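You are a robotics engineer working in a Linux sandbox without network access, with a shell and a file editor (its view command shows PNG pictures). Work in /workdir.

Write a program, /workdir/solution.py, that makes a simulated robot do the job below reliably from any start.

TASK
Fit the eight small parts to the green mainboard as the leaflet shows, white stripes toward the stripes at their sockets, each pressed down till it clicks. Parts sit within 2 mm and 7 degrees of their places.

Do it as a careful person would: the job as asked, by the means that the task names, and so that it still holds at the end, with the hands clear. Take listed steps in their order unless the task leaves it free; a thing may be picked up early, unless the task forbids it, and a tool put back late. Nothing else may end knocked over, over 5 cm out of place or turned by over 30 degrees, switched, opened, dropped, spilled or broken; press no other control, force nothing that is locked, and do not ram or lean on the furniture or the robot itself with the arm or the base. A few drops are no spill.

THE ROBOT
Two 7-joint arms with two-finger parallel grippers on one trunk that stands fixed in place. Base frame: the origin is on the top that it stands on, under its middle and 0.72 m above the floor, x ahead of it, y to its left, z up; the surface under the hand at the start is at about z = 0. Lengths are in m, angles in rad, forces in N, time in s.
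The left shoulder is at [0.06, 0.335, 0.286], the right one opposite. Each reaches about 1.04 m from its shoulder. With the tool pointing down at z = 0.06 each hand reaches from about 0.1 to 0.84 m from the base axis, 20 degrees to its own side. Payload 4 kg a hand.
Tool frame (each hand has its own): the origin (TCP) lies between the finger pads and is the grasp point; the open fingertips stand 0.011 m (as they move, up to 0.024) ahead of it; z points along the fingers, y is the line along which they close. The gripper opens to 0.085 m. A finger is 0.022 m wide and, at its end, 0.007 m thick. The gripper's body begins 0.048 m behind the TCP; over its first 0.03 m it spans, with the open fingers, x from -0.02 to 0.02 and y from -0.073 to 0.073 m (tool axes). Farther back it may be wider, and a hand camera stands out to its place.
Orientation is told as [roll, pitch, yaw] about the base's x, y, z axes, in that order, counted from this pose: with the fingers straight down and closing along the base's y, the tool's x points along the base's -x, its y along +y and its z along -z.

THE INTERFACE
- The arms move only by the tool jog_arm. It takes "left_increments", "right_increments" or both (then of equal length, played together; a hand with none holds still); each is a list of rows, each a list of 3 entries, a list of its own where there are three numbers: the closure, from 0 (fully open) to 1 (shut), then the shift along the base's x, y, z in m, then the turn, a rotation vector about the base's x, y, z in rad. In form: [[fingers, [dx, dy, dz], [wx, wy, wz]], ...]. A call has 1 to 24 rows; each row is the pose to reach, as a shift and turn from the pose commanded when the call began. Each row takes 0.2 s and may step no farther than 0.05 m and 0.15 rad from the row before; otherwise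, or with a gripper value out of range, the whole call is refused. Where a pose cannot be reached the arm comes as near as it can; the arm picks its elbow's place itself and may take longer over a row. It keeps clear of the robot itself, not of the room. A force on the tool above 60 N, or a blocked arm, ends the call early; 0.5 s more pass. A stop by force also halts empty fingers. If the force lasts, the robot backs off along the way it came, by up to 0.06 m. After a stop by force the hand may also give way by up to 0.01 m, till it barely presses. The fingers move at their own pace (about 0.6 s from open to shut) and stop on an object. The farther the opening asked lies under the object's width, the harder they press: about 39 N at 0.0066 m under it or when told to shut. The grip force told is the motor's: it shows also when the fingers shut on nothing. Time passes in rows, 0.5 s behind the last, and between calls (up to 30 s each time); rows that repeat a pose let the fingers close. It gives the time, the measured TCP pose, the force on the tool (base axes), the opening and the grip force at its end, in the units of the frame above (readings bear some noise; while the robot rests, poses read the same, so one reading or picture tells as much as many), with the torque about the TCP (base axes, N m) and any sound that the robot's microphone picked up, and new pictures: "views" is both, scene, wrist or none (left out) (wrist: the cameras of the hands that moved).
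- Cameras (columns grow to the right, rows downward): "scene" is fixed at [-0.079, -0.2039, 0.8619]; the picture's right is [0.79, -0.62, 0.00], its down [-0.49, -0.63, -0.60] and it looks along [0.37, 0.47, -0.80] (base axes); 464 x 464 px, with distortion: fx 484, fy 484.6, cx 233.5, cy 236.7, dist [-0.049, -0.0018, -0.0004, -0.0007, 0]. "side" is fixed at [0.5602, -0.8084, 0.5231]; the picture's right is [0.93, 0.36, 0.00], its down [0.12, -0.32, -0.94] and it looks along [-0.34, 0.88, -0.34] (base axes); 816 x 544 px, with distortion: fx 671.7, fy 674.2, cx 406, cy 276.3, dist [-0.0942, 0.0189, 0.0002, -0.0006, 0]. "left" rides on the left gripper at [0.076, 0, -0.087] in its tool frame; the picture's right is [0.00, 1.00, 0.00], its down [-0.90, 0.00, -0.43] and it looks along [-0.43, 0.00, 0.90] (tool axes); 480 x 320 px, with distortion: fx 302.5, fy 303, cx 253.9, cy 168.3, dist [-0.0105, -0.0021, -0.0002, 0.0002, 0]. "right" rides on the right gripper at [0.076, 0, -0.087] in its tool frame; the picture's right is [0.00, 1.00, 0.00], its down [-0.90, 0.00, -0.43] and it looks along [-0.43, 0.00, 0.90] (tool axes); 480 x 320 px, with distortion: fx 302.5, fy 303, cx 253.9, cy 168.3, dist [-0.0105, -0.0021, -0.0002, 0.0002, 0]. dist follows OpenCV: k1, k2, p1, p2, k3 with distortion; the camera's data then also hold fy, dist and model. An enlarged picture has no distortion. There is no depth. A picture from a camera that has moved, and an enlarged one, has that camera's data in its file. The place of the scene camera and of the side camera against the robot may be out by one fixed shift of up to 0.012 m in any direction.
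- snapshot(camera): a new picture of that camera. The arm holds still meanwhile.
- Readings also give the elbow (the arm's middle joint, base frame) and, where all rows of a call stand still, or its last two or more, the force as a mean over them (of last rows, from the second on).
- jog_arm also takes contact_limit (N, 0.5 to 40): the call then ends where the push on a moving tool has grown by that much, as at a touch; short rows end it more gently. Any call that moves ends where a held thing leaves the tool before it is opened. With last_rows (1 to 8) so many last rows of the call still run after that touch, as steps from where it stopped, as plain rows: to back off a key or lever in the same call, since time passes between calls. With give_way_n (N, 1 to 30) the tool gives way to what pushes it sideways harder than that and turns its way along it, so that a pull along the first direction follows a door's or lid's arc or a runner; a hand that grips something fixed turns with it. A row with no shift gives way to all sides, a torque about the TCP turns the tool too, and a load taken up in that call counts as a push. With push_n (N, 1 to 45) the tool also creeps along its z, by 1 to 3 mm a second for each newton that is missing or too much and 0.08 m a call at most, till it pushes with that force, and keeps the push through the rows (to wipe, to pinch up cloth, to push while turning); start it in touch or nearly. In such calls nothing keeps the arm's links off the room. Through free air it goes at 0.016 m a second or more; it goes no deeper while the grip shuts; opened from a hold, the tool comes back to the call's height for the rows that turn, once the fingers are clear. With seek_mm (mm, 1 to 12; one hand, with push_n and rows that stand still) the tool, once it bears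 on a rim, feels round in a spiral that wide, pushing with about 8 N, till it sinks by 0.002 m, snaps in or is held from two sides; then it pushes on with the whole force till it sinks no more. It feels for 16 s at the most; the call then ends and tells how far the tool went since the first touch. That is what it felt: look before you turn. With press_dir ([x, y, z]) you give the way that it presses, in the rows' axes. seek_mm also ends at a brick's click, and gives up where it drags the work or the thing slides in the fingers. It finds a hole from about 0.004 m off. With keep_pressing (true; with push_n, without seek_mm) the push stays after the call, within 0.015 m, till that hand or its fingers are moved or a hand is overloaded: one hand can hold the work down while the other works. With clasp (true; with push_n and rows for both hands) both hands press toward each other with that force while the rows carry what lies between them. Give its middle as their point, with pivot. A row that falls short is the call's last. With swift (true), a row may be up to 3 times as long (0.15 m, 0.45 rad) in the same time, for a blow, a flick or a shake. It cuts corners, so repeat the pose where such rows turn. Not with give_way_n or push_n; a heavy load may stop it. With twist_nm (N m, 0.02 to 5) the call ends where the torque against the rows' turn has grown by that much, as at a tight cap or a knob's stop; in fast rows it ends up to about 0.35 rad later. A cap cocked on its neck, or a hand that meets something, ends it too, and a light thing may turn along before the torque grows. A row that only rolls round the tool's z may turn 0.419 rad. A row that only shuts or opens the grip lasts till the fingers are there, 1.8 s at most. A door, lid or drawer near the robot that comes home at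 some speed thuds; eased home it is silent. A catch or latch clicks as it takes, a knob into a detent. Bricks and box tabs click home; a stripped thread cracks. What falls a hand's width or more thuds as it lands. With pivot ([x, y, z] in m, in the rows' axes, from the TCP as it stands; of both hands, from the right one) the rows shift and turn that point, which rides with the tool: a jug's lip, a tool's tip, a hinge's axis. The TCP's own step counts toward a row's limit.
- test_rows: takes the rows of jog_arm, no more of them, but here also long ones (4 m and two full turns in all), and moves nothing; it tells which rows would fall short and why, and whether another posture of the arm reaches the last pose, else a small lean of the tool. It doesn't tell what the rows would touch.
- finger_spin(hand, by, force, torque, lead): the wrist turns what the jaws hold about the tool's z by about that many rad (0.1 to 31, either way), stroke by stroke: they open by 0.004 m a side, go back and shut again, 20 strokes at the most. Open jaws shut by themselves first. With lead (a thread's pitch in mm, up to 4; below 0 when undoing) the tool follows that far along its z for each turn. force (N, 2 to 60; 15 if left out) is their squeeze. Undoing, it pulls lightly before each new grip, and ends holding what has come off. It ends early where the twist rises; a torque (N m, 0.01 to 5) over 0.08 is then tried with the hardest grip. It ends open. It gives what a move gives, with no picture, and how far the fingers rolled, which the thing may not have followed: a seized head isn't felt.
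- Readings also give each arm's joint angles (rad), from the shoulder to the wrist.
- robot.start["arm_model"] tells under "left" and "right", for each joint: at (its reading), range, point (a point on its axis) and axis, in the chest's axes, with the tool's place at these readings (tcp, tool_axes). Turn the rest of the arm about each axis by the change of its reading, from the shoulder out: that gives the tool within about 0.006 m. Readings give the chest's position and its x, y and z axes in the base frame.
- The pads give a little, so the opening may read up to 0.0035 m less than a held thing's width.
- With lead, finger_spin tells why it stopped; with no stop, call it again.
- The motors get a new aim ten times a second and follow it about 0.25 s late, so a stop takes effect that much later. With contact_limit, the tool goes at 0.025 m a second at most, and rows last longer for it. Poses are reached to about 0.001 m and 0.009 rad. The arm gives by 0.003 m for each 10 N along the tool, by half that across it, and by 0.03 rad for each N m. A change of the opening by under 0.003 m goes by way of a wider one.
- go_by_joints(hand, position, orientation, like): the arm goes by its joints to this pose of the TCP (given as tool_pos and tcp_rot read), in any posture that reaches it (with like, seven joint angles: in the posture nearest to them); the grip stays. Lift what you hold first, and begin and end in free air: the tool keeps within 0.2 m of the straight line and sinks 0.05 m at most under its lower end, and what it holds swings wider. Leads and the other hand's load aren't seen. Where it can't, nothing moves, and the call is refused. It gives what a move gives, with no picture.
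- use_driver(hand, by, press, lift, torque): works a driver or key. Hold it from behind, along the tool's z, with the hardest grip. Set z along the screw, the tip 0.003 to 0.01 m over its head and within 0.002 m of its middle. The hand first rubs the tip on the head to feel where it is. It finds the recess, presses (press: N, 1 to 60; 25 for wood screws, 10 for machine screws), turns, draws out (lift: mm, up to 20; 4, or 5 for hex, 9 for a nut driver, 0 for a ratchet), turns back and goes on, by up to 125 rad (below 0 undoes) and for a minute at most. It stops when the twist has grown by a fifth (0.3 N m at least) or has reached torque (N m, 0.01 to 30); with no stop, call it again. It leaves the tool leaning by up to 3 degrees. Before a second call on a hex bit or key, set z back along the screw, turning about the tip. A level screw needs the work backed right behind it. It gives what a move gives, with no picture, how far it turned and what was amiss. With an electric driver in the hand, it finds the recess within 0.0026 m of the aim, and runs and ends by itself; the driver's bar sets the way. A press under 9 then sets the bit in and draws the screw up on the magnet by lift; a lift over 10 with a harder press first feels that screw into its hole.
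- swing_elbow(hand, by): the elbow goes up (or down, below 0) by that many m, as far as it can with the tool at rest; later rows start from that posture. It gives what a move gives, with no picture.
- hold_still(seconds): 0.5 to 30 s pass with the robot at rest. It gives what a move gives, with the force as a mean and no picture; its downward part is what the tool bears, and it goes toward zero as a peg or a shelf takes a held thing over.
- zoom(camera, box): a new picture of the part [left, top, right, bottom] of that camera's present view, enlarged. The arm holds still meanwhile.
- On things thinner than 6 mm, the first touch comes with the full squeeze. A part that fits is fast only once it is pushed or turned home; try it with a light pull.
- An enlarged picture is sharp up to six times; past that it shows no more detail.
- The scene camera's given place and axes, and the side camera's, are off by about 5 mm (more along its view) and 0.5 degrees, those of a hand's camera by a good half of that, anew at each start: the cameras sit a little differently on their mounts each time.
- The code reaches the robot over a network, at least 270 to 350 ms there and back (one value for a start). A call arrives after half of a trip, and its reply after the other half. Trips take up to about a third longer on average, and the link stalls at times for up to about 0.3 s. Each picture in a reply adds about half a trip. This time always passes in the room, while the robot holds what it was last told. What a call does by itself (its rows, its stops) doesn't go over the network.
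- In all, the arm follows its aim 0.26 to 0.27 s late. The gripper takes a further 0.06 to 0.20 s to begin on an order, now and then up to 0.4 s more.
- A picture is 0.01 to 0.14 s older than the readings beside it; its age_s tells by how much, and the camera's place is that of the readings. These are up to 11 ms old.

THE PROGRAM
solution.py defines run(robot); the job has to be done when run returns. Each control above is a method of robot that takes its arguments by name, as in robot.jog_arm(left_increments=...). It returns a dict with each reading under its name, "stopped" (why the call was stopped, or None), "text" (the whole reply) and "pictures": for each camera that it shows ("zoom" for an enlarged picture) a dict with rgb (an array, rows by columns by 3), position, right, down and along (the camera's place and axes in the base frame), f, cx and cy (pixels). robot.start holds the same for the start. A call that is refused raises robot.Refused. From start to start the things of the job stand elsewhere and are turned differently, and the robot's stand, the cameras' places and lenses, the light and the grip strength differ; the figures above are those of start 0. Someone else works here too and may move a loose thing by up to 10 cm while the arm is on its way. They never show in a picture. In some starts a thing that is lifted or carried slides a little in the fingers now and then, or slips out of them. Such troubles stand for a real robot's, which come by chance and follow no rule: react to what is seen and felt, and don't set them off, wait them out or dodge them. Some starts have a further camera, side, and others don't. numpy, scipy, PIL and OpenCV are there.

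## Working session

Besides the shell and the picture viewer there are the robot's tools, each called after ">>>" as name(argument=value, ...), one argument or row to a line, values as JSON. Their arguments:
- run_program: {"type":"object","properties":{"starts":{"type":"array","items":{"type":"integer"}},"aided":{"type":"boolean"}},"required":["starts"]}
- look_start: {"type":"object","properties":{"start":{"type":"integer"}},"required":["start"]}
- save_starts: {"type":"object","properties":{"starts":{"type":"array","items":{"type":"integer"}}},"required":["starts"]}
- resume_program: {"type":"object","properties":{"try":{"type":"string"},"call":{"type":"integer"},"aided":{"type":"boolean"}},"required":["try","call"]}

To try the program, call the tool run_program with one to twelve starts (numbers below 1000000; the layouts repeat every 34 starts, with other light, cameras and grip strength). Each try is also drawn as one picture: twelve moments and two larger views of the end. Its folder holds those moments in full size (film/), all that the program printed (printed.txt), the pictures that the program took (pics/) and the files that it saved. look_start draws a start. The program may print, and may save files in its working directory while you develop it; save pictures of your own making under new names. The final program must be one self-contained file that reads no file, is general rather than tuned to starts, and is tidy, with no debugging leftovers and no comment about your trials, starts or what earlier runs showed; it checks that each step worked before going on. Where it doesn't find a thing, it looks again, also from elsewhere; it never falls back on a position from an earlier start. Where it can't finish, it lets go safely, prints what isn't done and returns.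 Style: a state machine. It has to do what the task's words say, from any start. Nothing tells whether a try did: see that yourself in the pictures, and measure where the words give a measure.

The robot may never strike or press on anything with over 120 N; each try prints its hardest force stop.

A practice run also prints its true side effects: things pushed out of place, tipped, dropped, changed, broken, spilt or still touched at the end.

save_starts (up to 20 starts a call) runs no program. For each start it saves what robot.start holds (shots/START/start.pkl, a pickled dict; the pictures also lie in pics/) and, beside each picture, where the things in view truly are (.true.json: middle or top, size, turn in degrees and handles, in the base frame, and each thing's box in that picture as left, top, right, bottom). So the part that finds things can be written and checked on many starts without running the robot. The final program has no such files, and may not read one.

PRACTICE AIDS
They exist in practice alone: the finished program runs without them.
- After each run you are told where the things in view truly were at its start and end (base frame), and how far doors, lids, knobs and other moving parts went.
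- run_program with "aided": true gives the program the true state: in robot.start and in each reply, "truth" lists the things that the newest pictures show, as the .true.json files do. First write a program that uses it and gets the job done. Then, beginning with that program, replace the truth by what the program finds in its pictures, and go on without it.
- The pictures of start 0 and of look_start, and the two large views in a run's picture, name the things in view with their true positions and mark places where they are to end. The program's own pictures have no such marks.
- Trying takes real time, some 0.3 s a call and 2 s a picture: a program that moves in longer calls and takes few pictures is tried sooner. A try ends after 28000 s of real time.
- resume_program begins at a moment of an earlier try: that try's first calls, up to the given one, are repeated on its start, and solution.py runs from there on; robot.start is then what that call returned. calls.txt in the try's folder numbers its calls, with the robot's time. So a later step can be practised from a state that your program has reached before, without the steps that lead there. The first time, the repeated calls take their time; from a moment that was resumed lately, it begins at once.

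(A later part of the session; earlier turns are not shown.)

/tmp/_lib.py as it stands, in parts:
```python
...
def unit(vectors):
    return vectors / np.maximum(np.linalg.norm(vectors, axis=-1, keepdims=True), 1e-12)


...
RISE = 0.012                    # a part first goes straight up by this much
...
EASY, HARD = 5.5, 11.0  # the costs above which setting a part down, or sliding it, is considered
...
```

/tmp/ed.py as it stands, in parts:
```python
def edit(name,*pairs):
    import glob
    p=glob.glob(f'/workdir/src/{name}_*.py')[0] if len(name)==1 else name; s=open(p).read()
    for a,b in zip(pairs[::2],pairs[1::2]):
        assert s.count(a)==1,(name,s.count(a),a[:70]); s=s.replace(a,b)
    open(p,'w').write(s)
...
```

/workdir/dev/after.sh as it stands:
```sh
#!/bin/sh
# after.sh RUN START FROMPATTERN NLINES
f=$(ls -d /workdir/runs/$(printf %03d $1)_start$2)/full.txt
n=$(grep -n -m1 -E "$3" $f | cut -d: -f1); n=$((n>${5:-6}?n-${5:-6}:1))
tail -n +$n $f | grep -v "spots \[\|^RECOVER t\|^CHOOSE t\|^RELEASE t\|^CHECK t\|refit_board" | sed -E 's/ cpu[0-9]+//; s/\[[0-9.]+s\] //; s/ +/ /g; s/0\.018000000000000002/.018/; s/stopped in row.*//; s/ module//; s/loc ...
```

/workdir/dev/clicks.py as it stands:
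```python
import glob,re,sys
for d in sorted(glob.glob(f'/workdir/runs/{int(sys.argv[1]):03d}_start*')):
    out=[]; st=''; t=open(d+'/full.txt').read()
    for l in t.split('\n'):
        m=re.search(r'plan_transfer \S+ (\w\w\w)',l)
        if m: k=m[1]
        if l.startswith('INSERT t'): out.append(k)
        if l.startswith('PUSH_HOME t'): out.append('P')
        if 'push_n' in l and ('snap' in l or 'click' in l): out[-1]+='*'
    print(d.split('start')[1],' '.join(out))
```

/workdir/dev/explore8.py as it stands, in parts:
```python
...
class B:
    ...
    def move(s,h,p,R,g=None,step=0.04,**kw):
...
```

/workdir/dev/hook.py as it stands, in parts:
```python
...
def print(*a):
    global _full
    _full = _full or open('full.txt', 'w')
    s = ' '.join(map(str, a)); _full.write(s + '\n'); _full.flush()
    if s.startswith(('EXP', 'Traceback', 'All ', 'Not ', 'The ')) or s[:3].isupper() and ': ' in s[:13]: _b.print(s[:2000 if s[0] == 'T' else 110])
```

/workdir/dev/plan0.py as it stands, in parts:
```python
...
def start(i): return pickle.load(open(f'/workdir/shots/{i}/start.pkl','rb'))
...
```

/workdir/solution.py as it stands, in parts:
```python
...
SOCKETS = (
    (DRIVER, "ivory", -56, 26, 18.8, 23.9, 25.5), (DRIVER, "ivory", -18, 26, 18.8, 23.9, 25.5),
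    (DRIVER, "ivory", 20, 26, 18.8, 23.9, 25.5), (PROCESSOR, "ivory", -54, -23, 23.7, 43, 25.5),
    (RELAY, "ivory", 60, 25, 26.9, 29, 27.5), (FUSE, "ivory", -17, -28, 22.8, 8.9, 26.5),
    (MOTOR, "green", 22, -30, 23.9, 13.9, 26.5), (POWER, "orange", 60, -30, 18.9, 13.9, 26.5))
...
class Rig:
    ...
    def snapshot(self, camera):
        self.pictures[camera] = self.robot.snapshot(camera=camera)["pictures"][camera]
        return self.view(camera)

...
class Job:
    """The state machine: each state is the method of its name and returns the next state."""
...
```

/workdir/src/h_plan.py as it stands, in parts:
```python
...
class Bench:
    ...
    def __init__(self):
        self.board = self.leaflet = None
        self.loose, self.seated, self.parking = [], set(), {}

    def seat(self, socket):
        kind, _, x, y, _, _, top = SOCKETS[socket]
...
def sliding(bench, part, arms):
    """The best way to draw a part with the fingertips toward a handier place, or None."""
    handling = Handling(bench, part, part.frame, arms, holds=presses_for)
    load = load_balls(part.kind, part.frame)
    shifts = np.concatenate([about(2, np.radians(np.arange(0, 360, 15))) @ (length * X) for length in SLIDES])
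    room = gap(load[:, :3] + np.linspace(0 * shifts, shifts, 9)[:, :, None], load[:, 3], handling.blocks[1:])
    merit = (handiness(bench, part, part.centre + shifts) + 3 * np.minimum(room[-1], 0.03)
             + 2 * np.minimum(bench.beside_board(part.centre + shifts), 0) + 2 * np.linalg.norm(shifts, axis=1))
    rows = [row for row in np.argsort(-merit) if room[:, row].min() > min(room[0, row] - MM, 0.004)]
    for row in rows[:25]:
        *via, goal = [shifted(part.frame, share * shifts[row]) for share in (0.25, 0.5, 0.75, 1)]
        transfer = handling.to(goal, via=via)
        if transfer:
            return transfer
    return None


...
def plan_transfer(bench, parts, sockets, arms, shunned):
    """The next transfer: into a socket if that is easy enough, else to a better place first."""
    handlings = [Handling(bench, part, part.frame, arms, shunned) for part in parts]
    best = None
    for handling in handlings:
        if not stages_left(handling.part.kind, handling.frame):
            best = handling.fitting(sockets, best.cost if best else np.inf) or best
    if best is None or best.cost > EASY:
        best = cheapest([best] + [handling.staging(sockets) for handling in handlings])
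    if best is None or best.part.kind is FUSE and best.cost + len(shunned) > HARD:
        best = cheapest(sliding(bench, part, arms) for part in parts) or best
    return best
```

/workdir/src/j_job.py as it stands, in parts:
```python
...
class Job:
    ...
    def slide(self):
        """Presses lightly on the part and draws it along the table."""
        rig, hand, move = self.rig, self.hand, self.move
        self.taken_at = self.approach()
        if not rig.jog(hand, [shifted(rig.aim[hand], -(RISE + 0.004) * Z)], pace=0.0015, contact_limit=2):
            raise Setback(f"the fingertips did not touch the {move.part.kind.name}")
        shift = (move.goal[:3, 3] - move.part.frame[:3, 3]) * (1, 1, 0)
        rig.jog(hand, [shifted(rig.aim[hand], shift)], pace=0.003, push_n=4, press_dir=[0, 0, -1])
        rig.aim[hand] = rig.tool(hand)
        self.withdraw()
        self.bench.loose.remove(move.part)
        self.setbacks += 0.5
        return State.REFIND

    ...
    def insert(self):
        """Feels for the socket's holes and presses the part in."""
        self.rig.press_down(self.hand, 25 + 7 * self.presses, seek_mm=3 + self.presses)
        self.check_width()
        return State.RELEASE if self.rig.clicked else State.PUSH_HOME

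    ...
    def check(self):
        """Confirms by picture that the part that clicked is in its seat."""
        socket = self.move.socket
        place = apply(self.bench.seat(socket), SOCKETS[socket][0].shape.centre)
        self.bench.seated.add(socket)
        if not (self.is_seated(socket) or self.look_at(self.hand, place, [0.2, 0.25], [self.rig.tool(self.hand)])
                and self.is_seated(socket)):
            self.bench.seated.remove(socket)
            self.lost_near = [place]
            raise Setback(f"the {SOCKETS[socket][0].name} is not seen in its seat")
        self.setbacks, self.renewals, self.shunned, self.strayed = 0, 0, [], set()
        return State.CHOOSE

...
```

View /workdir/runs/020_start71/film.png

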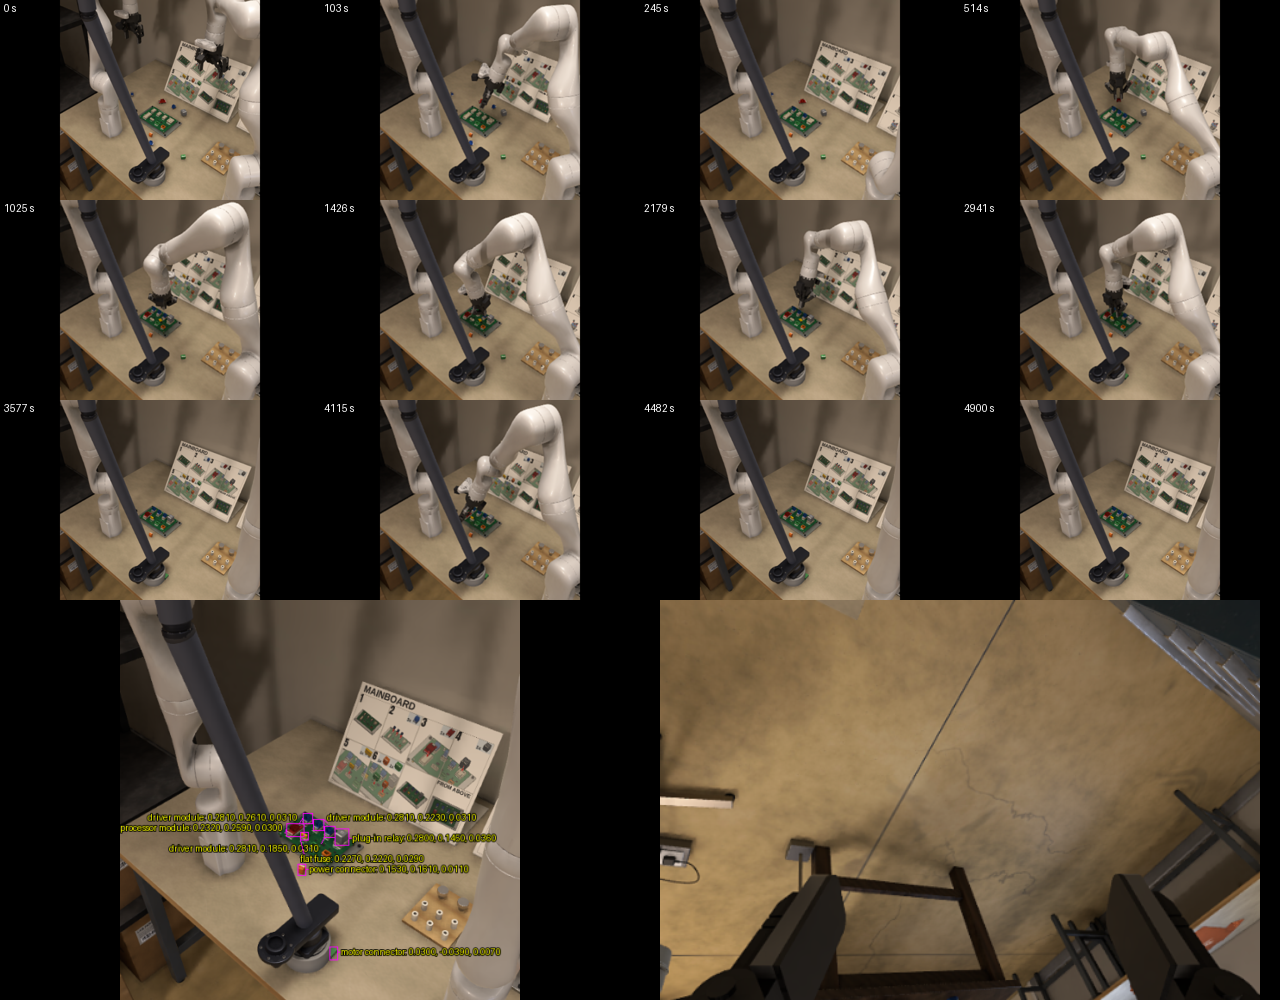

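```bash
cd /workdir && dev/after.sh 20 71 "EXP drop flat" 400 2 | grep -v "c None\|a 0\.[012]\|'contact_limit': 2}" | cut -c1-150 | head -120
```

```text
 held #62 d [ 0.14 -0.49 0.2 ] rot [ 0.005 0.006 -0.006] a 0.56 | c [122.4 469.6 66.8] 4] yaw 106.8 tilt 87.4 prior c [122.5 470.2 66.8]
CARRY t621.4
EXP drop flat fuse share 0.92 at [275. 248. 112.] over board True
CARRY: induced drop
SURVEY t636.4
 part #65 flat fuse at [257. 211. 12.] [.018, 0.026] -> c [259.7 209.8 19.8] 9.4] yaw -83.2 tilt 87.7 a 0.66
 plan_transfer flat fuse left socket None cost 1.2 (165, (0, -0.3)) tilt 17/17 tip [-3.4 5.2 21.3] goal [258.7 172.3 19.4] yaw -83.2 tilt 87.7
REACH t649.4
 part #66 flat fuse at [260. 210. 20.] [.018, 0.026] -> c [259.8 210. 20.2] 9.6] yaw -83.3 tilt 86.8 a 0.80
SLIDE t672.6
 t697.1 jog {'push_n': 4} err [ 0.1 1.1 -0.5] rot 0.004 F [1.1, 2.0, 2.8] w 0.0001 
REFIND t699.7
 part #68 flat fuse at [249. 171. 20.] [.018, 0.026] -> c [256.9 189.8 19.5] .7] yaw -101.6 tilt 85.2 a 0.75
 plan_transfer flat fuse left socket None cost 1.7 (180, (0, -0.3)) tilt 17/17 tip [ 1.9 5. 22. ] goal [255.8 149.3 18.7] yaw -101.6 tilt 85.2
REACH t699.7
 part #69 flat fuse at [257. 190. 20.] [.018, 0.026] -> c [256.5 189.7 19.9] .1] yaw -101.9 tilt 85.2 a 0.78
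SLIDE t714.3
 t738.4 jog {'push_n': 4} err [ 2.5 8.5 -3.6] rot 0.020 F [7.2, 21.5, 5.6] w 0.0001 
 t740.6 jog {} err [-2.3 -7.8 -0.6] rot 0.018 F [0.1, -0.5, 0.7] w 0.0001 
REFIND t740.6
SURVEY t740.6
 part #73 flat fuse at [255. 193. 12.] [.018, 0.026] -> c [257.4 189.3 19.4] .2] yaw -107.8 tilt 88.5 a 0.76
 plan_transfer flat fuse right socket None cost 1.8 (0, (0, 0)) tilt 0/0 tip [-0.1 2.8 12.7] goal [256.1 147.8 19.2] yaw -107.8 tilt 88.5
REACH t764.2
 part #74 flat fuse at [257. 189. 19.] [.018, 0.026] -> c [256.8 189.3 19.8] .5] yaw -107.7 tilt 88.1 a 0.86
SLIDE t807.2
 t826.1 jog {'push_n': 4} err [ 2.3 8.4 -4.9] rot 0.028 F [2.8, 13.8, 0.6] w 0.0 
 t828.4 jog {} err [-1.6 -8.8 -3.3] rot 0.026 F [-0.6, -0.8, 0.2] w 0.0 
REFIND t828.4
SURVEY t828.4
 part #78 flat fuse at [255. 191. 12.] [.018, 0.026] -> c [257.4 186.7 19.7] .5] yaw -110.6 tilt 88.6 a 0.76
 plan_transfer flat fuse right socket None cost 0.9 (0, (0, 0)) tilt 0/0 tip [-0.1 2.8 12.7] goal [255.9 144.8 19.5] yaw -110.6 tilt 88.6
REACH t840.4
 part #79 flat fuse at [257. 187. 20.] [.018, 0.026] -> c [257. 187. 20.] .7] yaw -110.3 tilt 88.3 a 0.85
SLIDE t854.6
 t874.0 jog {'push_n': 4} err [ 1.9 10.2 -4.8] rot 0.031 F [4.0, 14.7, 2.7] w 0.0 
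 t876.2 jog {} err [ -3.4 -10.4 -4. ] rot 0.031 F [0.2, -0.5, 0.0] w 0.0 
REFIND t876.2
SURVEY t876.2
 part #83 flat fuse at [255. 191. 12.] [.018, 0.026] -> c [257. 186.7 19.8] .4] yaw -112.3 tilt 87.9 a 0.79
 plan_transfer flat fuse right socket None cost 1.0 (0, (0, 0)) tilt 0/0 tip [-0.1 3. 12.7] goal [255.4 144.5 19.4] yaw -112.3 tilt 87.9
REACH t892.2
 part #84 flat fuse at [257. 187. 20.] [.018, 0.026] -> c [256.8 186.9 20. ] .7] yaw -111.8 tilt 87.7 a 0.86
SLIDE t908.9
 t931.6 jog {'push_n': 4} err [ 3.5 10.2 -4.9] rot 0.032 F [4.8, 16.4, -1.2] w 0.0002 
 t933.9 jog {} err [ -3.8 -10.4 -3.8] rot 0.032 F [0.1, 0.4, -0.6] w 0.0002 
REFIND t933.9
SURVEY t933.9
 part #88 motor connector at [152. -37. 11.] [0.0] -> c [150.7 -37.8 10.5] 0. ] yaw -40.6 tilt 0.0 a 0.50
 part #89 flat fuse at [253. 191. 12.] [.018, 0.026] -> c [255.8 187.7 19.7] .1] yaw -108.9 tilt 86.4 a 0.73
 plan_transfer flat fuse right socket None cost 1.3 (270, (-0.3, 0)) tilt 17/17 tip [-1.8 4.9 7.8] goal [254.5 146. 19.1] yaw -108.9 tilt 86.4
REACH t949.1
 part #90 flat fuse at [256. 188. 20.] [.018, 0.026] -> c [255.7 188.1 20.2] .7] yaw -108.9 tilt 86.6 a 0.88
SLIDE t970.3
 t991.6 jog {'push_n': 4} err [ 0.2 1.7 -2.9] rot 0.006 F [-0.1, 1.5, 5.2] w 0.0 
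REFIND t994.1
SURVEY t994.1
 part #94 flat fuse at [253. 189. 12.] [.018, 0.026] -> c [256.3 187. 19.9] .4] yaw -111.4 tilt 86.6 a 0.70
 plan_transfer flat fuse right socket None cost 1.5 (270, (-0.3, 0)) tilt 17/17 tip [-0.6 4.8 11.6] goal [254.8 145. 19.4] yaw -111.4 tilt 86.6
REACH t1009.5
 part #95 flat fuse at [256. 187. 20.] [.018, 0.026] -> c [255.9 187.7 20.3] .8] yaw -111.1 tilt 86.7 a 0.88
SLIDE t1028.8
 t1051.7 jog {'push_n': 4} err [ 1.8 -0. -3.7] rot 0.008 F [3.9, 2.4, 2.9] w 0.0 
REFIND t1054.3
SURVEY t1054.3
 part #99 flat fuse at [255. 193. 12.] [.018, 0.026] -> c [257.7 189.5 19.4] .1] yaw -111.9 tilt 88.4 a 0.76
 plan_transfer flat fuse right socket None cost 0.9 (180, (0, 0)) tilt 0/0 tip [-0.1 2.8 12.7] goal [256.2 147.3 19.1] yaw -111.9 tilt 88.4
REACH t1069.1
 part #100 flat fuse at [258. 190. 19.] [.018, 0.026] -> c [257.5 189.2 19.6] .3] yaw -111.9 tilt 88.3 a 0.71
SLIDE t1084.5
 t1106.1 jog {'push_n': 4} err [ 1.6 7.6 -5. ] rot 0.025 F [3.9, 11.7, 0.2] w 0.0 
 t1108.6 jog {} err [-2.1 -8.2 -2.9] rot 0.023 F [0.3, 0.3, 0.5] w 0.0 
REFIND t1108.6
SURVEY t1108.6
 part #104 flat fuse at [255. 191. 12.] [.018, 0.026] -> c [256.8 187.2 19.8] .2] yaw -110.8 tilt 86.5 a 0.71
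 plan_transfer flat fuse right socket None cost 1.1 (180, (0, 0)) tilt 0/0 tip [-0. 3. 12.8] goal [255.3 145.3 19.2] yaw -110.8 tilt 86.5
REACH t1123.9
 part #105 flat fuse at [257. 187. 20.] [.018, 0.026] -> c [256.5 186.9 19.9] .3] yaw -110.8 tilt 86.7 a 0.72
SLIDE t1138.4
 t1160.8 jog {'push_n': 4} err [ 3.1 9.8 -4.8] rot 0.031 F [4.4, 15.3, -0.3] w 0.0001 
 t1163.1 jog {} err [ -3.1 -10.8 -4.3] rot 0.029 F [0.2, 0.5, 0.4] w 0.0001 
REFIND t1163.1
SURVEY t1163.1
 part #109 flat fuse at [255. 193. 12.] [.018, 0.026] -> c [257.6 188.7 19.8] .6] yaw -111.6 tilt 88.3 a 0.75
 plan_transfer flat fuse right socket None cost 0.9 (180, (0, 0)) tilt 0/0 tip [-0. 2.8 12.7] goal [256.1 146.6 19.6] yaw -111.6 tilt 88.3
REACH t1177.5
 part #110 flat fuse at [258. 189. 20.] [.018, 0.026] -> c [257.2 188.9 19.9] .6] yaw -111.6 tilt 88.3 a 0.74
SLIDE t1195.5
 t1216.1 jog {'push_n': 4} err [ 2.2 8.1 -4.7] rot 0.028 F [3.7, 14.2, -1.9] w 0.0002 
 t1218.4 jog {} err [-3.3 -9.2 -3.7] rot 0.026 F [-0.9, 0.4, 0.1] w 0.0002 
REFIND t1218.4
CALIBRATE t1218.4
 calibrate_mount mount [-0.7 -0.4 1.3] [ 3.8 4.5 -7.8] board [255.4 205.1 -0.5] yaw -89.3 tilt 0.1 scatter [3.3 3.5 1.6 2.9]
 leaflet [542. 142. 135.] [472.5 140.7 3.4] yaw -88.1 tilt 62.4 a 0.34
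SURVEY t1256.7
 part #120 flat fuse at [254. 193. 11.] [.018, 0.026] -> c [256. 188.2 19.3] .7] yaw -111.4 tilt 85.9 a 0.72
 part #121 power connector at [146. 160. 11.] [0.0] -> c [152.1 160.1 10.5] -0. ] yaw 103.4 tilt 0.0 a 0.66
 part #124 motor connector at [154. -38. 11.] [0.0] -> c [153.9 -38. 10.5] -0. ] yaw -39.5 tilt 0.0 a 0.63
 plan_transfer flat fuse right socket None cost 0.7 (0, (0, 0)) tilt 0/0 tip [ 1.4 2.9 16.5] goal [264.8 144.8 18.7] yaw -111.4 tilt 85.9
REACH t1285.2
 part #125 flat fuse at [256. 188. 19.] [.018, 0.026] -> c [257.4 187.8 19.7] . ] yaw -111.1 tilt 85.8 a 0.86
SLIDE t1293.2
 t1312.8 jog {'push_n': 4} err [ 0.4 9.4 -4.7] rot 0.028 F [0.4, 13.7, -0.7] w 0.0 
 t1315.1 jog {} err [ -0.4 -10.5 -4.4] rot 0.026 F [-1.1, 0.5, 0.4] w 0.0 
REFIND t1315.1
SURVEY t1315.1
 part #129 power connector at [152. 160. 11.] [0.0] -> c [152.6 160.1 10.5] -0. ] yaw 103.3 tilt 0.0 a 0.67
 part #130 flat fuse at [254. 191. 11.] [.018, 0.026] -> c [256. 186.2 19.3] .6] yaw -116.1 tilt 85.6 a 0.73
 plan_transfer flat fuse right socket None cost 0.7 (0, (0, 0)) tilt 0/0 tip [ 1.7 2.8 16.4] goal [264.5 142.1 18.6] yaw -116.1 tilt 85.6
REACH t1326.0
 part #131 flat fuse at [256. 186. 19.] [.018, 0.026] -> c [256.9 186.1 19.9] .2] yaw -116.0 tilt 85.8 a 0.91
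SLIDE t1343.2
 t1365.8 jog {'push_n': 4} err [ 0.6 12.1 -5. ] rot 0.029 F [1.6, 17.3, 0.8] w 0.0 
 t1368.0 jog {} err [ -0.9 -11.7 -5. ] rot 0.034 F [-0.6, -0.7, -0.4] w 0.0 
REFIND t1368.0
SURVEY t1368.0
 part #135 flat fuse at [254. 189. 11.] [.018, 0.026] -> c [256.4 185.3 20.2] .4] yaw -113.9 tilt 85.2 a 0.76
 plan_transfer flat fuse right socket None cost 1.2 (270, (-0.3, 0)) tilt 17/17 tip [-2. 5.3 8.1] goal [254.7 142.8 19.4] yaw -113.9 tilt 85.2
REACH t1380.4
 part #136 flat fuse at [256. 185. 20.] [.018, 0.026] -> c [256.7 185.7 20.2] .5] yaw -114.1 tilt 85.6 a 0.89
```

```bash
cd /workdir && dev/after.sh 20 71 "SLIDE t1343" 400 2 | grep "plan_tr\|^[A-Z]*: \|^GRASP\|seated" | cut -c1-150 | head -40; echo; dev/after.sh 20 96 "EXP drop flat" 150 0 | grep -v "c None\|a 0\.[012]\|^REACH t\|^REFIND t\|^SURVEY t\|jog {}" | cut -c1-150 | head -64
```

```text
 plan_transfer flat fuse right socket None cost 1.2 (270, (-0.3, 0)) tilt 17/17 tip [-2. 5.3 8.1] goal [254.7 142.8 19.4] yaw -113.9 tilt 85.2
 plan_transfer flat fuse right socket None cost 0.7 (180, (0, 0)) tilt 0/0 tip [-0. 2.8 12.7] goal [263.5 145.3 19.1] yaw -111.5 tilt 88.4
 plan_transfer flat fuse right socket None cost 0.7 (180, (0, 0)) tilt 0/0 tip [ 1.3 2.7 16.6] goal [264.5 144.6 18.6] yaw -109.1 tilt 85.1
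 plan_transfer flat fuse right socket None cost 0.5 (180, (0, 0)) tilt 0/0 tip [-0. 2.9 12.8] goal [263.3 145.6 18.8] yaw -106.5 tilt 86.8
 plan_transfer flat fuse right socket None cost 0.7 (180, (0, 0)) tilt 0/0 tip [ 1.1 2.7 16.6] goal [265.8 145.7 18.8] yaw -107.0 tilt 87.1
 plan_transfer flat fuse right socket None cost 1.6 (270, (-0.3, 0)) tilt 17/17 tip [-2. 4.7 7.9] goal [255.6 145. 18.8] yaw -111.5 tilt 86.8
 plan_transfer flat fuse right socket None cost 0.7 (180, (0, 0)) tilt 0/0 tip [ 1.2 2.7 16.5] goal [264.9 145.3 19.2] yaw -108.5 tilt 88.7
 plan_transfer flat fuse right socket None cost 1.6 (270, (-0.3, 0)) tilt 17/17 tip [-0.6 4.9 11.8] goal [255.6 144.8 18.4] yaw -112.1 tilt 84.6
 plan_transfer flat fuse right socket None cost 0.7 (0, (0, 0)) tilt 0/0 tip [ 1.3 2.9 16.6] goal [265.1 144.9 18.7] yaw -110.5 tilt 85.9
 plan_transfer flat fuse right socket None cost 0.7 (0, (0, 0)) tilt 0/0 tip [ 1.5 2.9 16.5] goal [264.6 143.8 18.7] yaw -113.1 tilt 85.9
 plan_transfer flat fuse right socket None cost 1.4 (270, (-0.3, 0)) tilt 17/17 tip [-2.3 4.9 8.1] goal [254.9 143. 19.2] yaw -116.8 tilt 87.0
 plan_transfer flat fuse right socket None cost 0.7 (180, (0, 0)) tilt 0/0 tip [ 1.7 2.7 16.3] goal [264.7 143.3 18.9] yaw -115.6 tilt 87.2
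 plan_transfer flat fuse right socket None cost 0.7 (180, (0, 0)) tilt 0/0 tip [ 1.2 2.7 16.5] goal [265.6 145.2 19. ] yaw -107.3 tilt 87.6
 plan_transfer flat fuse right socket None cost 1.6 (180, (0, -0.3)) tilt 17/17 tip [ 3. 5.1 21.7] goal [255.9 145.6 18.5] yaw -109.3 tilt 85.0
 plan_transfer flat fuse right socket None cost 0.7 (0, (0, 0)) tilt 0/0 tip [ 2.1 2.8 16.1] goal [264.4 141. 18.8] yaw -122.1 tilt 87.2
 plan_transfer flat fuse right socket None cost 0.7 (0, (0, 0)) tilt 0/0 tip [ 1.8 2.7 16.4] goal [264.8 142.8 18.7] yaw -116.3 tilt 86.4
 plan_transfer flat fuse right socket None cost 0.7 (0, (0, 0)) tilt 0/0 tip [ 1.7 2.8 16.4] goal [264.5 142.2 18.6] yaw -115.9 tilt 85.1
 plan_transfer flat fuse right socket None cost 9.1 (0, 270, -1) tilt 4/4 tip [ 0. -1.1 15.2] goal [275.8 62.1 1.6] yaw 45.8 tilt 86.1
GRASP t2396.4
 plan_transfer flat fuse right socket 5 cost 5.0 (0, 310, 1) tilt 37/50 tip [0. 4.6 9.7] goal [227. 221.7 19.3] yaw 91.1 tilt 0.1
GRASP t2520.8
 seated? #259 [ 0.4 -0.1 -0.2] [ 0. -0.009 0.001] a 0.62
 plan_transfer motor connector right socket 6 cost 0.7 (0, 0, 1) tilt 0/0 tip [ 0. 0.1 12.1] goal [225.7 182.7 18.8] yaw -88.9 tilt 0.1
GRASP t2574.1
CARRY: a move was stopped: stopped (right hand): the held thing left the tool; the commanded pose is now the measured one
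SURVEY: no motor connector was found
 plan_transfer motor connector right socket 6 cost 0.8 (0, 0, -1) tilt 1/0 tip [ 0. 5.1 14.6] goal [225.7 182.7 18.8] yaw -88.9 tilt 0.1
 plan_transfer motor connector right socket 6 cost 0.3 (0, 0, -1) tilt 11/0 tip [ 0. 0.1 12.1] goal [225.7 182.7 18.8] yaw -88.9 tilt 0.1
REACH: the motor connector is no longer where it was
 plan_transfer motor connector right socket None cost 4.5 (1, 300, 1) tilt 8/39 tip [-2.1 -0. 12.1] goal [282.7 56.2 3.3] yaw 136.5 tilt 21.1
REACH: the motor connector is no longer where it was
SURVEY: no motor connector was found
SURVEY: no motor connector was found
SURVEY: no motor connector was found
SURVEY: no motor connector was found
SURVEY: no motor connector was found
SURVEY: no motor connector was found
SURVEY: no motor connector was found
SURVEY: no motor connector was found
SURVEY: no motor connector was found

EXP drop flat fuse share 0.61 at [288. 236. 112.] over board True
CARRY: induced drop
 part #66 flat fuse at [249. 164. 12.] [.018, 0.026] -> c [246.4 169.5 20.7] 21.3] yaw 74.1 tilt 94.0 a 0.71
 plan_transfer flat fuse right socket None cost 1.3 (0, (0, 0)) tilt 0/0 tip [-0. 2.5 12.4] goal [237.3 132.1 21.3] yaw 74.1 tilt 94.0
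 part #67 flat fuse at [246. 170. 21.] [.018, 0.026] -> c [246.1 169.4 21.1] 21.7] yaw 72.8 tilt 93.9 a 0.79
 part #69 motor connector at [205. 60. 12.] [0.0] -> c [207. 61.5 10.5] -0. ] yaw 100.3 tilt 0.0 a 0.52
SLIDE t623.3
 t642.7 jog {'contact_limit': 2} err [0.3 0.4 3.4] rot 0.005 F [-0.8, 0.1, 1.0] w 0.0 
 t646.5 jog {'push_n': 4} err [-0.2 1.2 -4.1] rot 0.005 F [-0.1, 2.3, 3.6] w 0.0 
 part #72 motor connector at [207. 62. 11.] [0.0] -> c [207.9 61.7 10.5] -0. ] yaw 100.2 tilt 0.0 a 0.53
 part #73 flat fuse at [253. 166. 12.] [.018, 0.026] -> c [248.5 164.2 20.7] 20.8] yaw 72.0 tilt 90.6 a 0.81
 plan_transfer flat fuse right socket None cost 0.7 (0, (0, 0)) tilt 0/0 tip [-0.9 3.4 8.8] goal [239.5 127.1 20.8] yaw 72.0 tilt 90.6
 part #74 flat fuse at [249. 164. 21.] [.018, 0.026] -> c [248.4 164.5 21.3] 21.4] yaw 73.0 tilt 90.7 a 0.73
SLIDE t685.0
 t704.8 jog {'contact_limit': 2} err [ 0.2 -0. 1.9] rot 0.003 F [0.1, -1.0, 0.9] w 0.0 
 t708.5 jog {'push_n': 4} err [-0.2 1.5 -5.3] rot 0.007 F [0.0, 1.6, 4.4] w 0.0 
 part #78 flat fuse at [253. 170. 12.] [.018, 0.026] -> c [248.5 167.9 20.3] 20.8] yaw 67.5 tilt 92.8 a 0.77
 plan_transfer flat fuse right socket None cost 0.7 (0, (0, 0)) tilt 0/0 tip [-1.4 2.7 8.8] goal [239.7 131.5 20.8] yaw 67.5 tilt 92.8
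 part #79 flat fuse at [249. 168. 20.] [.018, 0.026] -> c [248. 167.7 21.3] 21.7] yaw 68.2 tilt 92.3 a 0.74
SLIDE t743.5
 t764.8 jog {'contact_limit': 2} err [-0.3 0. 2.5] rot 0.007 F [-0.2, -0.3, 1.0] w 0.0 
 t768.5 jog {'push_n': 4} err [ 0.7 2.2 -3.6] rot 0.012 F [-0.4, 3.0, 4.3] w 0.0 
 part #83 motor connector at [208. 62. 11.] [0.0] -> c [207.9 62. 10.5] -0. ] yaw 100.2 tilt 0.0 a 0.53
 part #84 flat fuse at [255. 166. 12.] [.018, 0.026] -> c [249.8 163.8 20.4] 20.5] yaw 70.4 tilt 90.5 a 0.61
 plan_transfer flat fuse right socket None cost 0.7 (0, (0, 0)) tilt 0/0 tip [-1.4 2.7 8.8] goal [240.9 127. 20.5] yaw 70.4 tilt 90.5
 part #85 flat fuse at [250. 164. 20.] [.018, 0.026] -> c [250.1 164.2 21.8] 21.7] yaw 70.6 tilt 89.6 a 0.80
SLIDE t797.3
SLIDE: the fingertips did not touch the flat fuse
 plan_transfer flat fuse right socket None cost 8.7 (0, 270, 1) tilt 1/1 tip [ 0. -1.7 9.2] goal [273. 62.5 2.6] yaw 45.0 tilt 89.6
 part #87 flat fuse at [250. 164. 22.] [.018, 0.026] -> c [249.3 164.3 21.7] 21.6] yaw 69.2 tilt 89.3 a 0.79
GRASP t820.9
 t836.7 jog {'contact_limit': 3} err [-0.6 0.2 5.3] rot 0.004 F [-0.4, 1.5, 0.9] w 0.028 
GRASP: the fingers came down on something
 plan_transfer flat fuse right socket None cost 0.6 (0, (0, 0)) tilt 0/0 tip [-1.5 2.8 8.9] goal [240.4 127.7 21.6] yaw 69.2 tilt 89.3
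 part #89 flat fuse at [249. 164. 22.] [.018, 0.026] -> c [249.2 163.9 21.7] 21.5] yaw 69.4 tilt 89.0 a 0.80
SLIDE t845.4
SLIDE: the fingertips did not touch the flat fuse
 plan_transfer flat fuse right socket None cost 0.6 (0, (0, 0)) tilt 0/0 tip [-1.4 2.7 8.9] goal [240.3 127.2 21.5] yaw 69.4 tilt 89.0
 part #91 flat fuse at [249. 164. 22.] [.018, 0.026] -> c [249.1 164. 21.5] 21.3] yaw 69.3 tilt 89.0 a 0.81
SLIDE t872.0
 t890.0 jog {'contact_limit': 2} err [ 0.4 -0.3 2.2] rot 0.001 F [-0.3, -0.2, 0.3] w 0.0001 
 t893.7 jog {'push_n': 4} err [-0.3 0.4 -5. ] rot 0.002 F [-0.5, 0.3, 1.0] w 0.0001 
 part #95 motor connector at [208. 62. 11.] [0.0] -> c [207.9 61.9 10.5] -0. ] yaw 100.1 tilt 0.0 a 0.55
 part #96 flat fuse at [255. 166. 12.] [.018, 0.026] -> c [249.7 164.3 20.6] 21. ] yaw 66.3 tilt 92.0 a 0.63
 plan_transfer flat fuse right socket None cost 0.7 (0, (0, 0)) tilt 0/0 tip [-1.5 2.6 8.8] goal [241. 128.1 21. ] yaw 66.3 tilt 92.0
 part #97 flat fuse at [250. 164. 21.] [.018, 0.026] -> c [249.8 164.5 21.3] 21.5] yaw 66.6 tilt 91.2 a 0.77
SLIDE t927.5
 t944.7 jog {'contact_limit': 2} err [ 0.2 -0.2 2.3] rot 0.004 F [-0.6, 0.3, 0.5] w 0.0 
 t948.4 jog {'push_n': 4} err [-0.3 1.8 -4.7] rot 0.004 F [-0.7, 1.8, 2.7] w 0.0 
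 part #101 flat fuse at [251. 168. 12.] [.018, 0.026] -> c [246.5 165.7 20.4] 20.9] yaw 63.1 tilt 93.0 a 0.74
 plan_transfer flat fuse right socket None cost 0.5 (0, (0, 0)) tilt 0/0 tip [ 0. 2.4 12.5] goal [238.1 130. 20.9] yaw 63.1 tilt 93.0
 part #102 flat fuse at [247. 166. 20.] [.018, 0.026] -> c [246.3 165.6 21.5] 21.9] yaw 63.5 tilt 92.6 a 0.78
SLIDE t977.7
 t995.1 jog {'contact_limit': 2} err [ 0.3 -0.1 2.9] rot 0.004 F [0.5, 0.1, 1.2] w 0.0 
 t998.8 jog {'push_n': 4} err [-0.3 0.1 -5.4] rot 0.004 F [-0.5, 0.4, 4.2] w 0.0 
 part #106 motor connector at [208. 62. 11.] [0.0] -> c [208. 62. 10.5] -0.] yaw 100.3 tilt 0.0 a 0.53
 part #107 flat fuse at [253. 170. 12.] [.018, 0.026] -> c [246. 166.1 20.7] 20.6] yaw 68.8 tilt 89.6 a 0.78
 plan_transfer flat fuse right socket None cost 0.1 (0, (0, 0)) tilt 0/0 tip [ 0.2 3.1 12.6] goal [237.2 129.5 20.6] yaw 68.8 tilt 89.6
 part #108 flat fuse at [246. 166. 21.] [.018, 0.026] -> c [245.7 166.1 21.9] 21.8] yaw 68.6 tilt 89.2 a 0.84
SLIDE t1035.5
 t1052.5 jog {'contact_limit': 2} err [-0.2 0.1 1.6] rot 0.002 F [-0.1, -0.2, 0.9] w 0.0 
 t1056.2 jog {'push_n': 4} err [ 0.3 0.2 -5.1] rot 0.006 F [-1.2, 1.5, 2.1] w 0.0 
CALIBRATE t1058.5
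 calibrate_mount mount [ 1.2 -0.7 -1.3] [-3.8 7.5 -9.6] board [255.4 204.8 -0.3] yaw -89.5 tilt 0.1 scatter [2.3 0.9 2.3 3.6]
```

```bash
cd /workdir && export OMP_NUM_THREADS=1 OPENBLAS_NUM_THREADS=1 && for d in runs/020_*; do echo $d $(grep -o "cpu[0-9]*" $d/full.txt | tail -1) $(stat -c %y $d/film.png | cut -c12-19); done; python3 dev/clicks.py 20; python3 - <<'E'
import sys; sys.path.insert(0,'dev'); from ed import *
edit('h','''        self.loose, self.seated, self.parking = [], set(), {}
''','''        self.loose, self.seated, self.parking = [], set(), {}
        self.slides = []    # from where and in which direction the part that is due has been drawn
''',
'''    """The best way to draw a part with the fingertips toward a handier place, or None."""''',
'''    """The best way to draw a part with the fingertips toward a handier place, or None.

    Directions in which it has stuck at this place are avoided.
    """''',
'''    rows = [row for row in np.argsort(-merit) if room[:, row].min()''','''    for start, way in bench.slides:
        merit -= 0.15 * np.maximum(unit(shifts) @ way, 0) ** 4 * (np.linalg.norm(start - part.centre) < 0.008)
    rows = [row for row in np.argsort(-merit) if room[:, row].min()''',
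'best.cost + len(shunned) > HARD:','best.cost + len(shunned) > HARD + 2 * len(bench.slides):')
edit('j','-(RISE + 0.004) * Z)], pace=0.0015, contact_limit=2)','-(RISE + 0.006) * Z)], pace=0.0015, contact_limit=2)',
'''        shift = (move.goal[:3, 3] - move.part.frame[:3, 3]) * (1, 1, 0)
''','''        shift = (move.goal[:3, 3] - move.part.frame[:3, 3]) * (1, 1, 0)
        self.bench.slides.append((move.part.centre, unit(shift)))
''',
'''        self.setbacks, self.renewals, self.shunned, self.strayed = 0, 0, [], set()
''','''        self.setbacks, self.renewals, self.shunned, self.strayed, self.bench.slides = 0, 0, [], set(), []
''')
E
awk 'length>120' src/*.py; grep -n "EXP drop flat" -B12 runs/020_start71/full.txt | head -30 | cut -c1-120; grep -n "" runs/020_start71/calls.txt | awk '$0~/ 6[3-4][0-9]\./' | head; head -3 runs/020_start71/calls.txt
```

```text
runs/020_start71 cpu2275 00:00:00
runs/020_start77 cpu338 00:00:00
runs/020_start81 cpu432 00:00:00
runs/020_start84 cpu263 00:00:00
runs/020_start90 cpu280 00:00:00
runs/020_start93 cpu234 00:00:00
runs/020_start94 cpu644 00:00:00
runs/020_start96 cpu718 00:00:00
71 dri* dri* dri* pro* rel* fla*
77 dri* dri* dri* pro* rel* fla* mot* pow*
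81 dri* dri* dri* pro* rel* fla* mot* pow*
84 dri* dri* dri* pro* rel* fla* mot* pow*
90 dri* dri* dri* pro* rel* fla* mot* pow*
93 dri* dri* dri* pro* rel* fla* mot* pow*
94 dri* dri* dri* pro* rel* fla* mot* pow*
96 dri* dri* dri* pro* rel* fla* mot* pow*
152-    seated? #59 [ 0.5 -0.1 -0.5] [ 0.008  0.003 -0.007] a 0.55
153-CHOOSE t582.7 cpu139
154-    plan_transfer [0.3s] flat fuse left socket 5 cost 5.2 (0, 320, 1) tilt 47/40 tip [ 0.   5.9 11.6] goal [226.9 22
155-REACH t582.7 cpu139
156-      t598.5 joints {} err [-0.5  0.3  0.1] rot 0.004 F [-0.4, -0.1, -1.0] w 0.0277    [ 0.37 -0.01  0.37  0.01  0. 
157-    locate_part [1.0s] #60 flat fuse at [ 94. 464.   2.] [0.0] -> c [ 94.4 462.2   2.2] 1.7] yaw 106.4 tilt 87.1 a 0
158-    spots [0.5s] #61 9
159-GRASP t605.4 cpu141
160-      t615.6 jog {'contact_limit': 3} err [-0.  -0.4  1. ] rot 0.004 F [-1.0, -0.2, 1.3] w 0.0277   stopped in row 9
161-LIFT t617.5 cpu141
162-    locate_held [0.0s] #62 d [ 0.14 -0.49  0.2 ] rot [ 0.005  0.006 -0.006] a 0.56 | c [122.4 469.6  66.8] 4] yaw 10
163-CARRY t621.4 cpu141
164:EXP drop flat fuse share 0.92 at [275. 248. 112.] over board True
197:197 630.9 s go_by_joints
198:198 632.6 s jog_arm
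199:199 634.5 s jog_arm
200:200 636.4 s jog_arm
201:201 643.2 s go_by_joints
202:202 645.1 s jog_arm
203:203 645.5 s snapshot
204:204 649.4 s go_by_joints
205:205 649.8 s snapshot
1 9.6 s zoom
2 18.6 s go_by_joints
3 22.1 s go_by_joints
```

```bash
cd /workdir && cat > dev/exp_resume.py <<'E'


# ======== practice only: goes on from a moment of an earlier try
_ji = Job.__init__
def _job_init(self, robot):
    for cam in ('scene', 'side', 'left', 'right'):
        try: robot.start['pictures'][cam] = robot.snapshot(camera=cam)['pictures'][cam]
        except Exception as e: print('no camera', cam)
    _ji(self, robot); self.bench.seated = set(range(_DONE)); self.strayed = {SOCKETS[_DONE][0]}; self.surveyed = True
Job.__init__ = _job_init
_os = Job.open_sockets
Job.open_sockets = lambda self, kind=None: [s for s in _os(self, kind) if s <= _DONE]
MOST_SETBACKS = 14
E
cat src/*.py dev/hook.py dev/exp_resume.py > solution.py; echo "_DONE = 5" >> solution.py; python3 -c "import solution"; rm -rf __pycache__; grep -n "EXP drop flat" -A4 runs/020_start96/full.txt | cut -c1-100; awk '$2>570 && $2<615' runs/020_start96/calls.txt
```

```text
155:EXP drop flat fuse share 0.61 at [288. 236. 112.] over board True
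156-CARRY: induced drop
157-RECOVER t572.5 cpu126
158-CHOOSE t574.1 cpu126
159-SURVEY t574.1 cpu126
188 570.5 s jog_arm
189 572.5 s jog_arm
190 574.1 s jog_arm
191 578.8 s go_by_joints
192 580.9 s jog_arm
193 581.3 s snapshot
194 582.6 s zoom
195 602.4 s go_by_joints
196 610.9 s go_by_joints
197 612.8 s jog_arm
```

>>> resume_program(
  try="020_start71",
  call=200,
)

```text
start 71: the program ran to its end; ended at 1604 s after 235 calls; force stops 0; side effects: none; picture: runs/021_start71/film.png
truly, at the start (base frame, m): driver module middle [0.31, 0.46, 0.012], turned -43.0 degrees; driver module middle [0.116, 0.124, 0.012], turned 29.0 degrees; driver module middle [0.384, 0.209, 0.012], turned 86.0 degrees; processor module middle [0.378, 0.287, 0.01], turned 52.0 degrees; plug-in relay middle [0.374, 0.135, 0.017], turned -26.0 degrees; flat fuse middle [0.094, 0.462, 0.002], turned 106.0 degrees; motor connector middle [0.153, -0.037, 0.011], turned -40.0 degrees; power connector middle [0.153, 0.161, 0.011], turned 103.0 degrees; mainboard leaflet middle [0.565, 0.144, 0.133], turned -89.0 degrees; thumb nut middle [0.305, -0.134, 0.022], turned -90.0 degrees; ring roller middle [0.251, -0.122, 0.019], turned -90.0 degrees; thumb nut middle [0.305, -0.186, 0.022], turned -90.0 degrees; ring roller middle [0.213, -0.122, 0.019], turned -90.0 degrees; ring roller middle [0.251, -0.16, 0.019], turned -90.0 degrees; fuse holder middle [0.22, 0.355, 0.007], turned -90.0 degrees; peg holder middle [0.265, -0.16, 0.008], turned -90.0 degrees
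truly, at the end (base frame, m): driver module middle [0.281, 0.223, 0.031], turned -90.0 degrees; driver module middle [0.281, 0.185, 0.031], turned -90.0 degrees; driver module middle [0.281, 0.261, 0.031], turned -90.0 degrees; processor module middle [0.349, 0.214, 0.01], turned 7.0 degrees; plug-in relay middle [0.28, 0.145, 0.036], turned -90.0 degrees; flat fuse middle [0.249, 0.233, 0.02], turned 180.0 degrees; motor connector middle [0.153, -0.037, 0.011], turned -40.0 degrees; power connector middle [0.153, 0.161, 0.011], turned 103.0 degrees
GRASP: the fingers did not close on the flat fuse as planned
Not fitted: flat fuse
```

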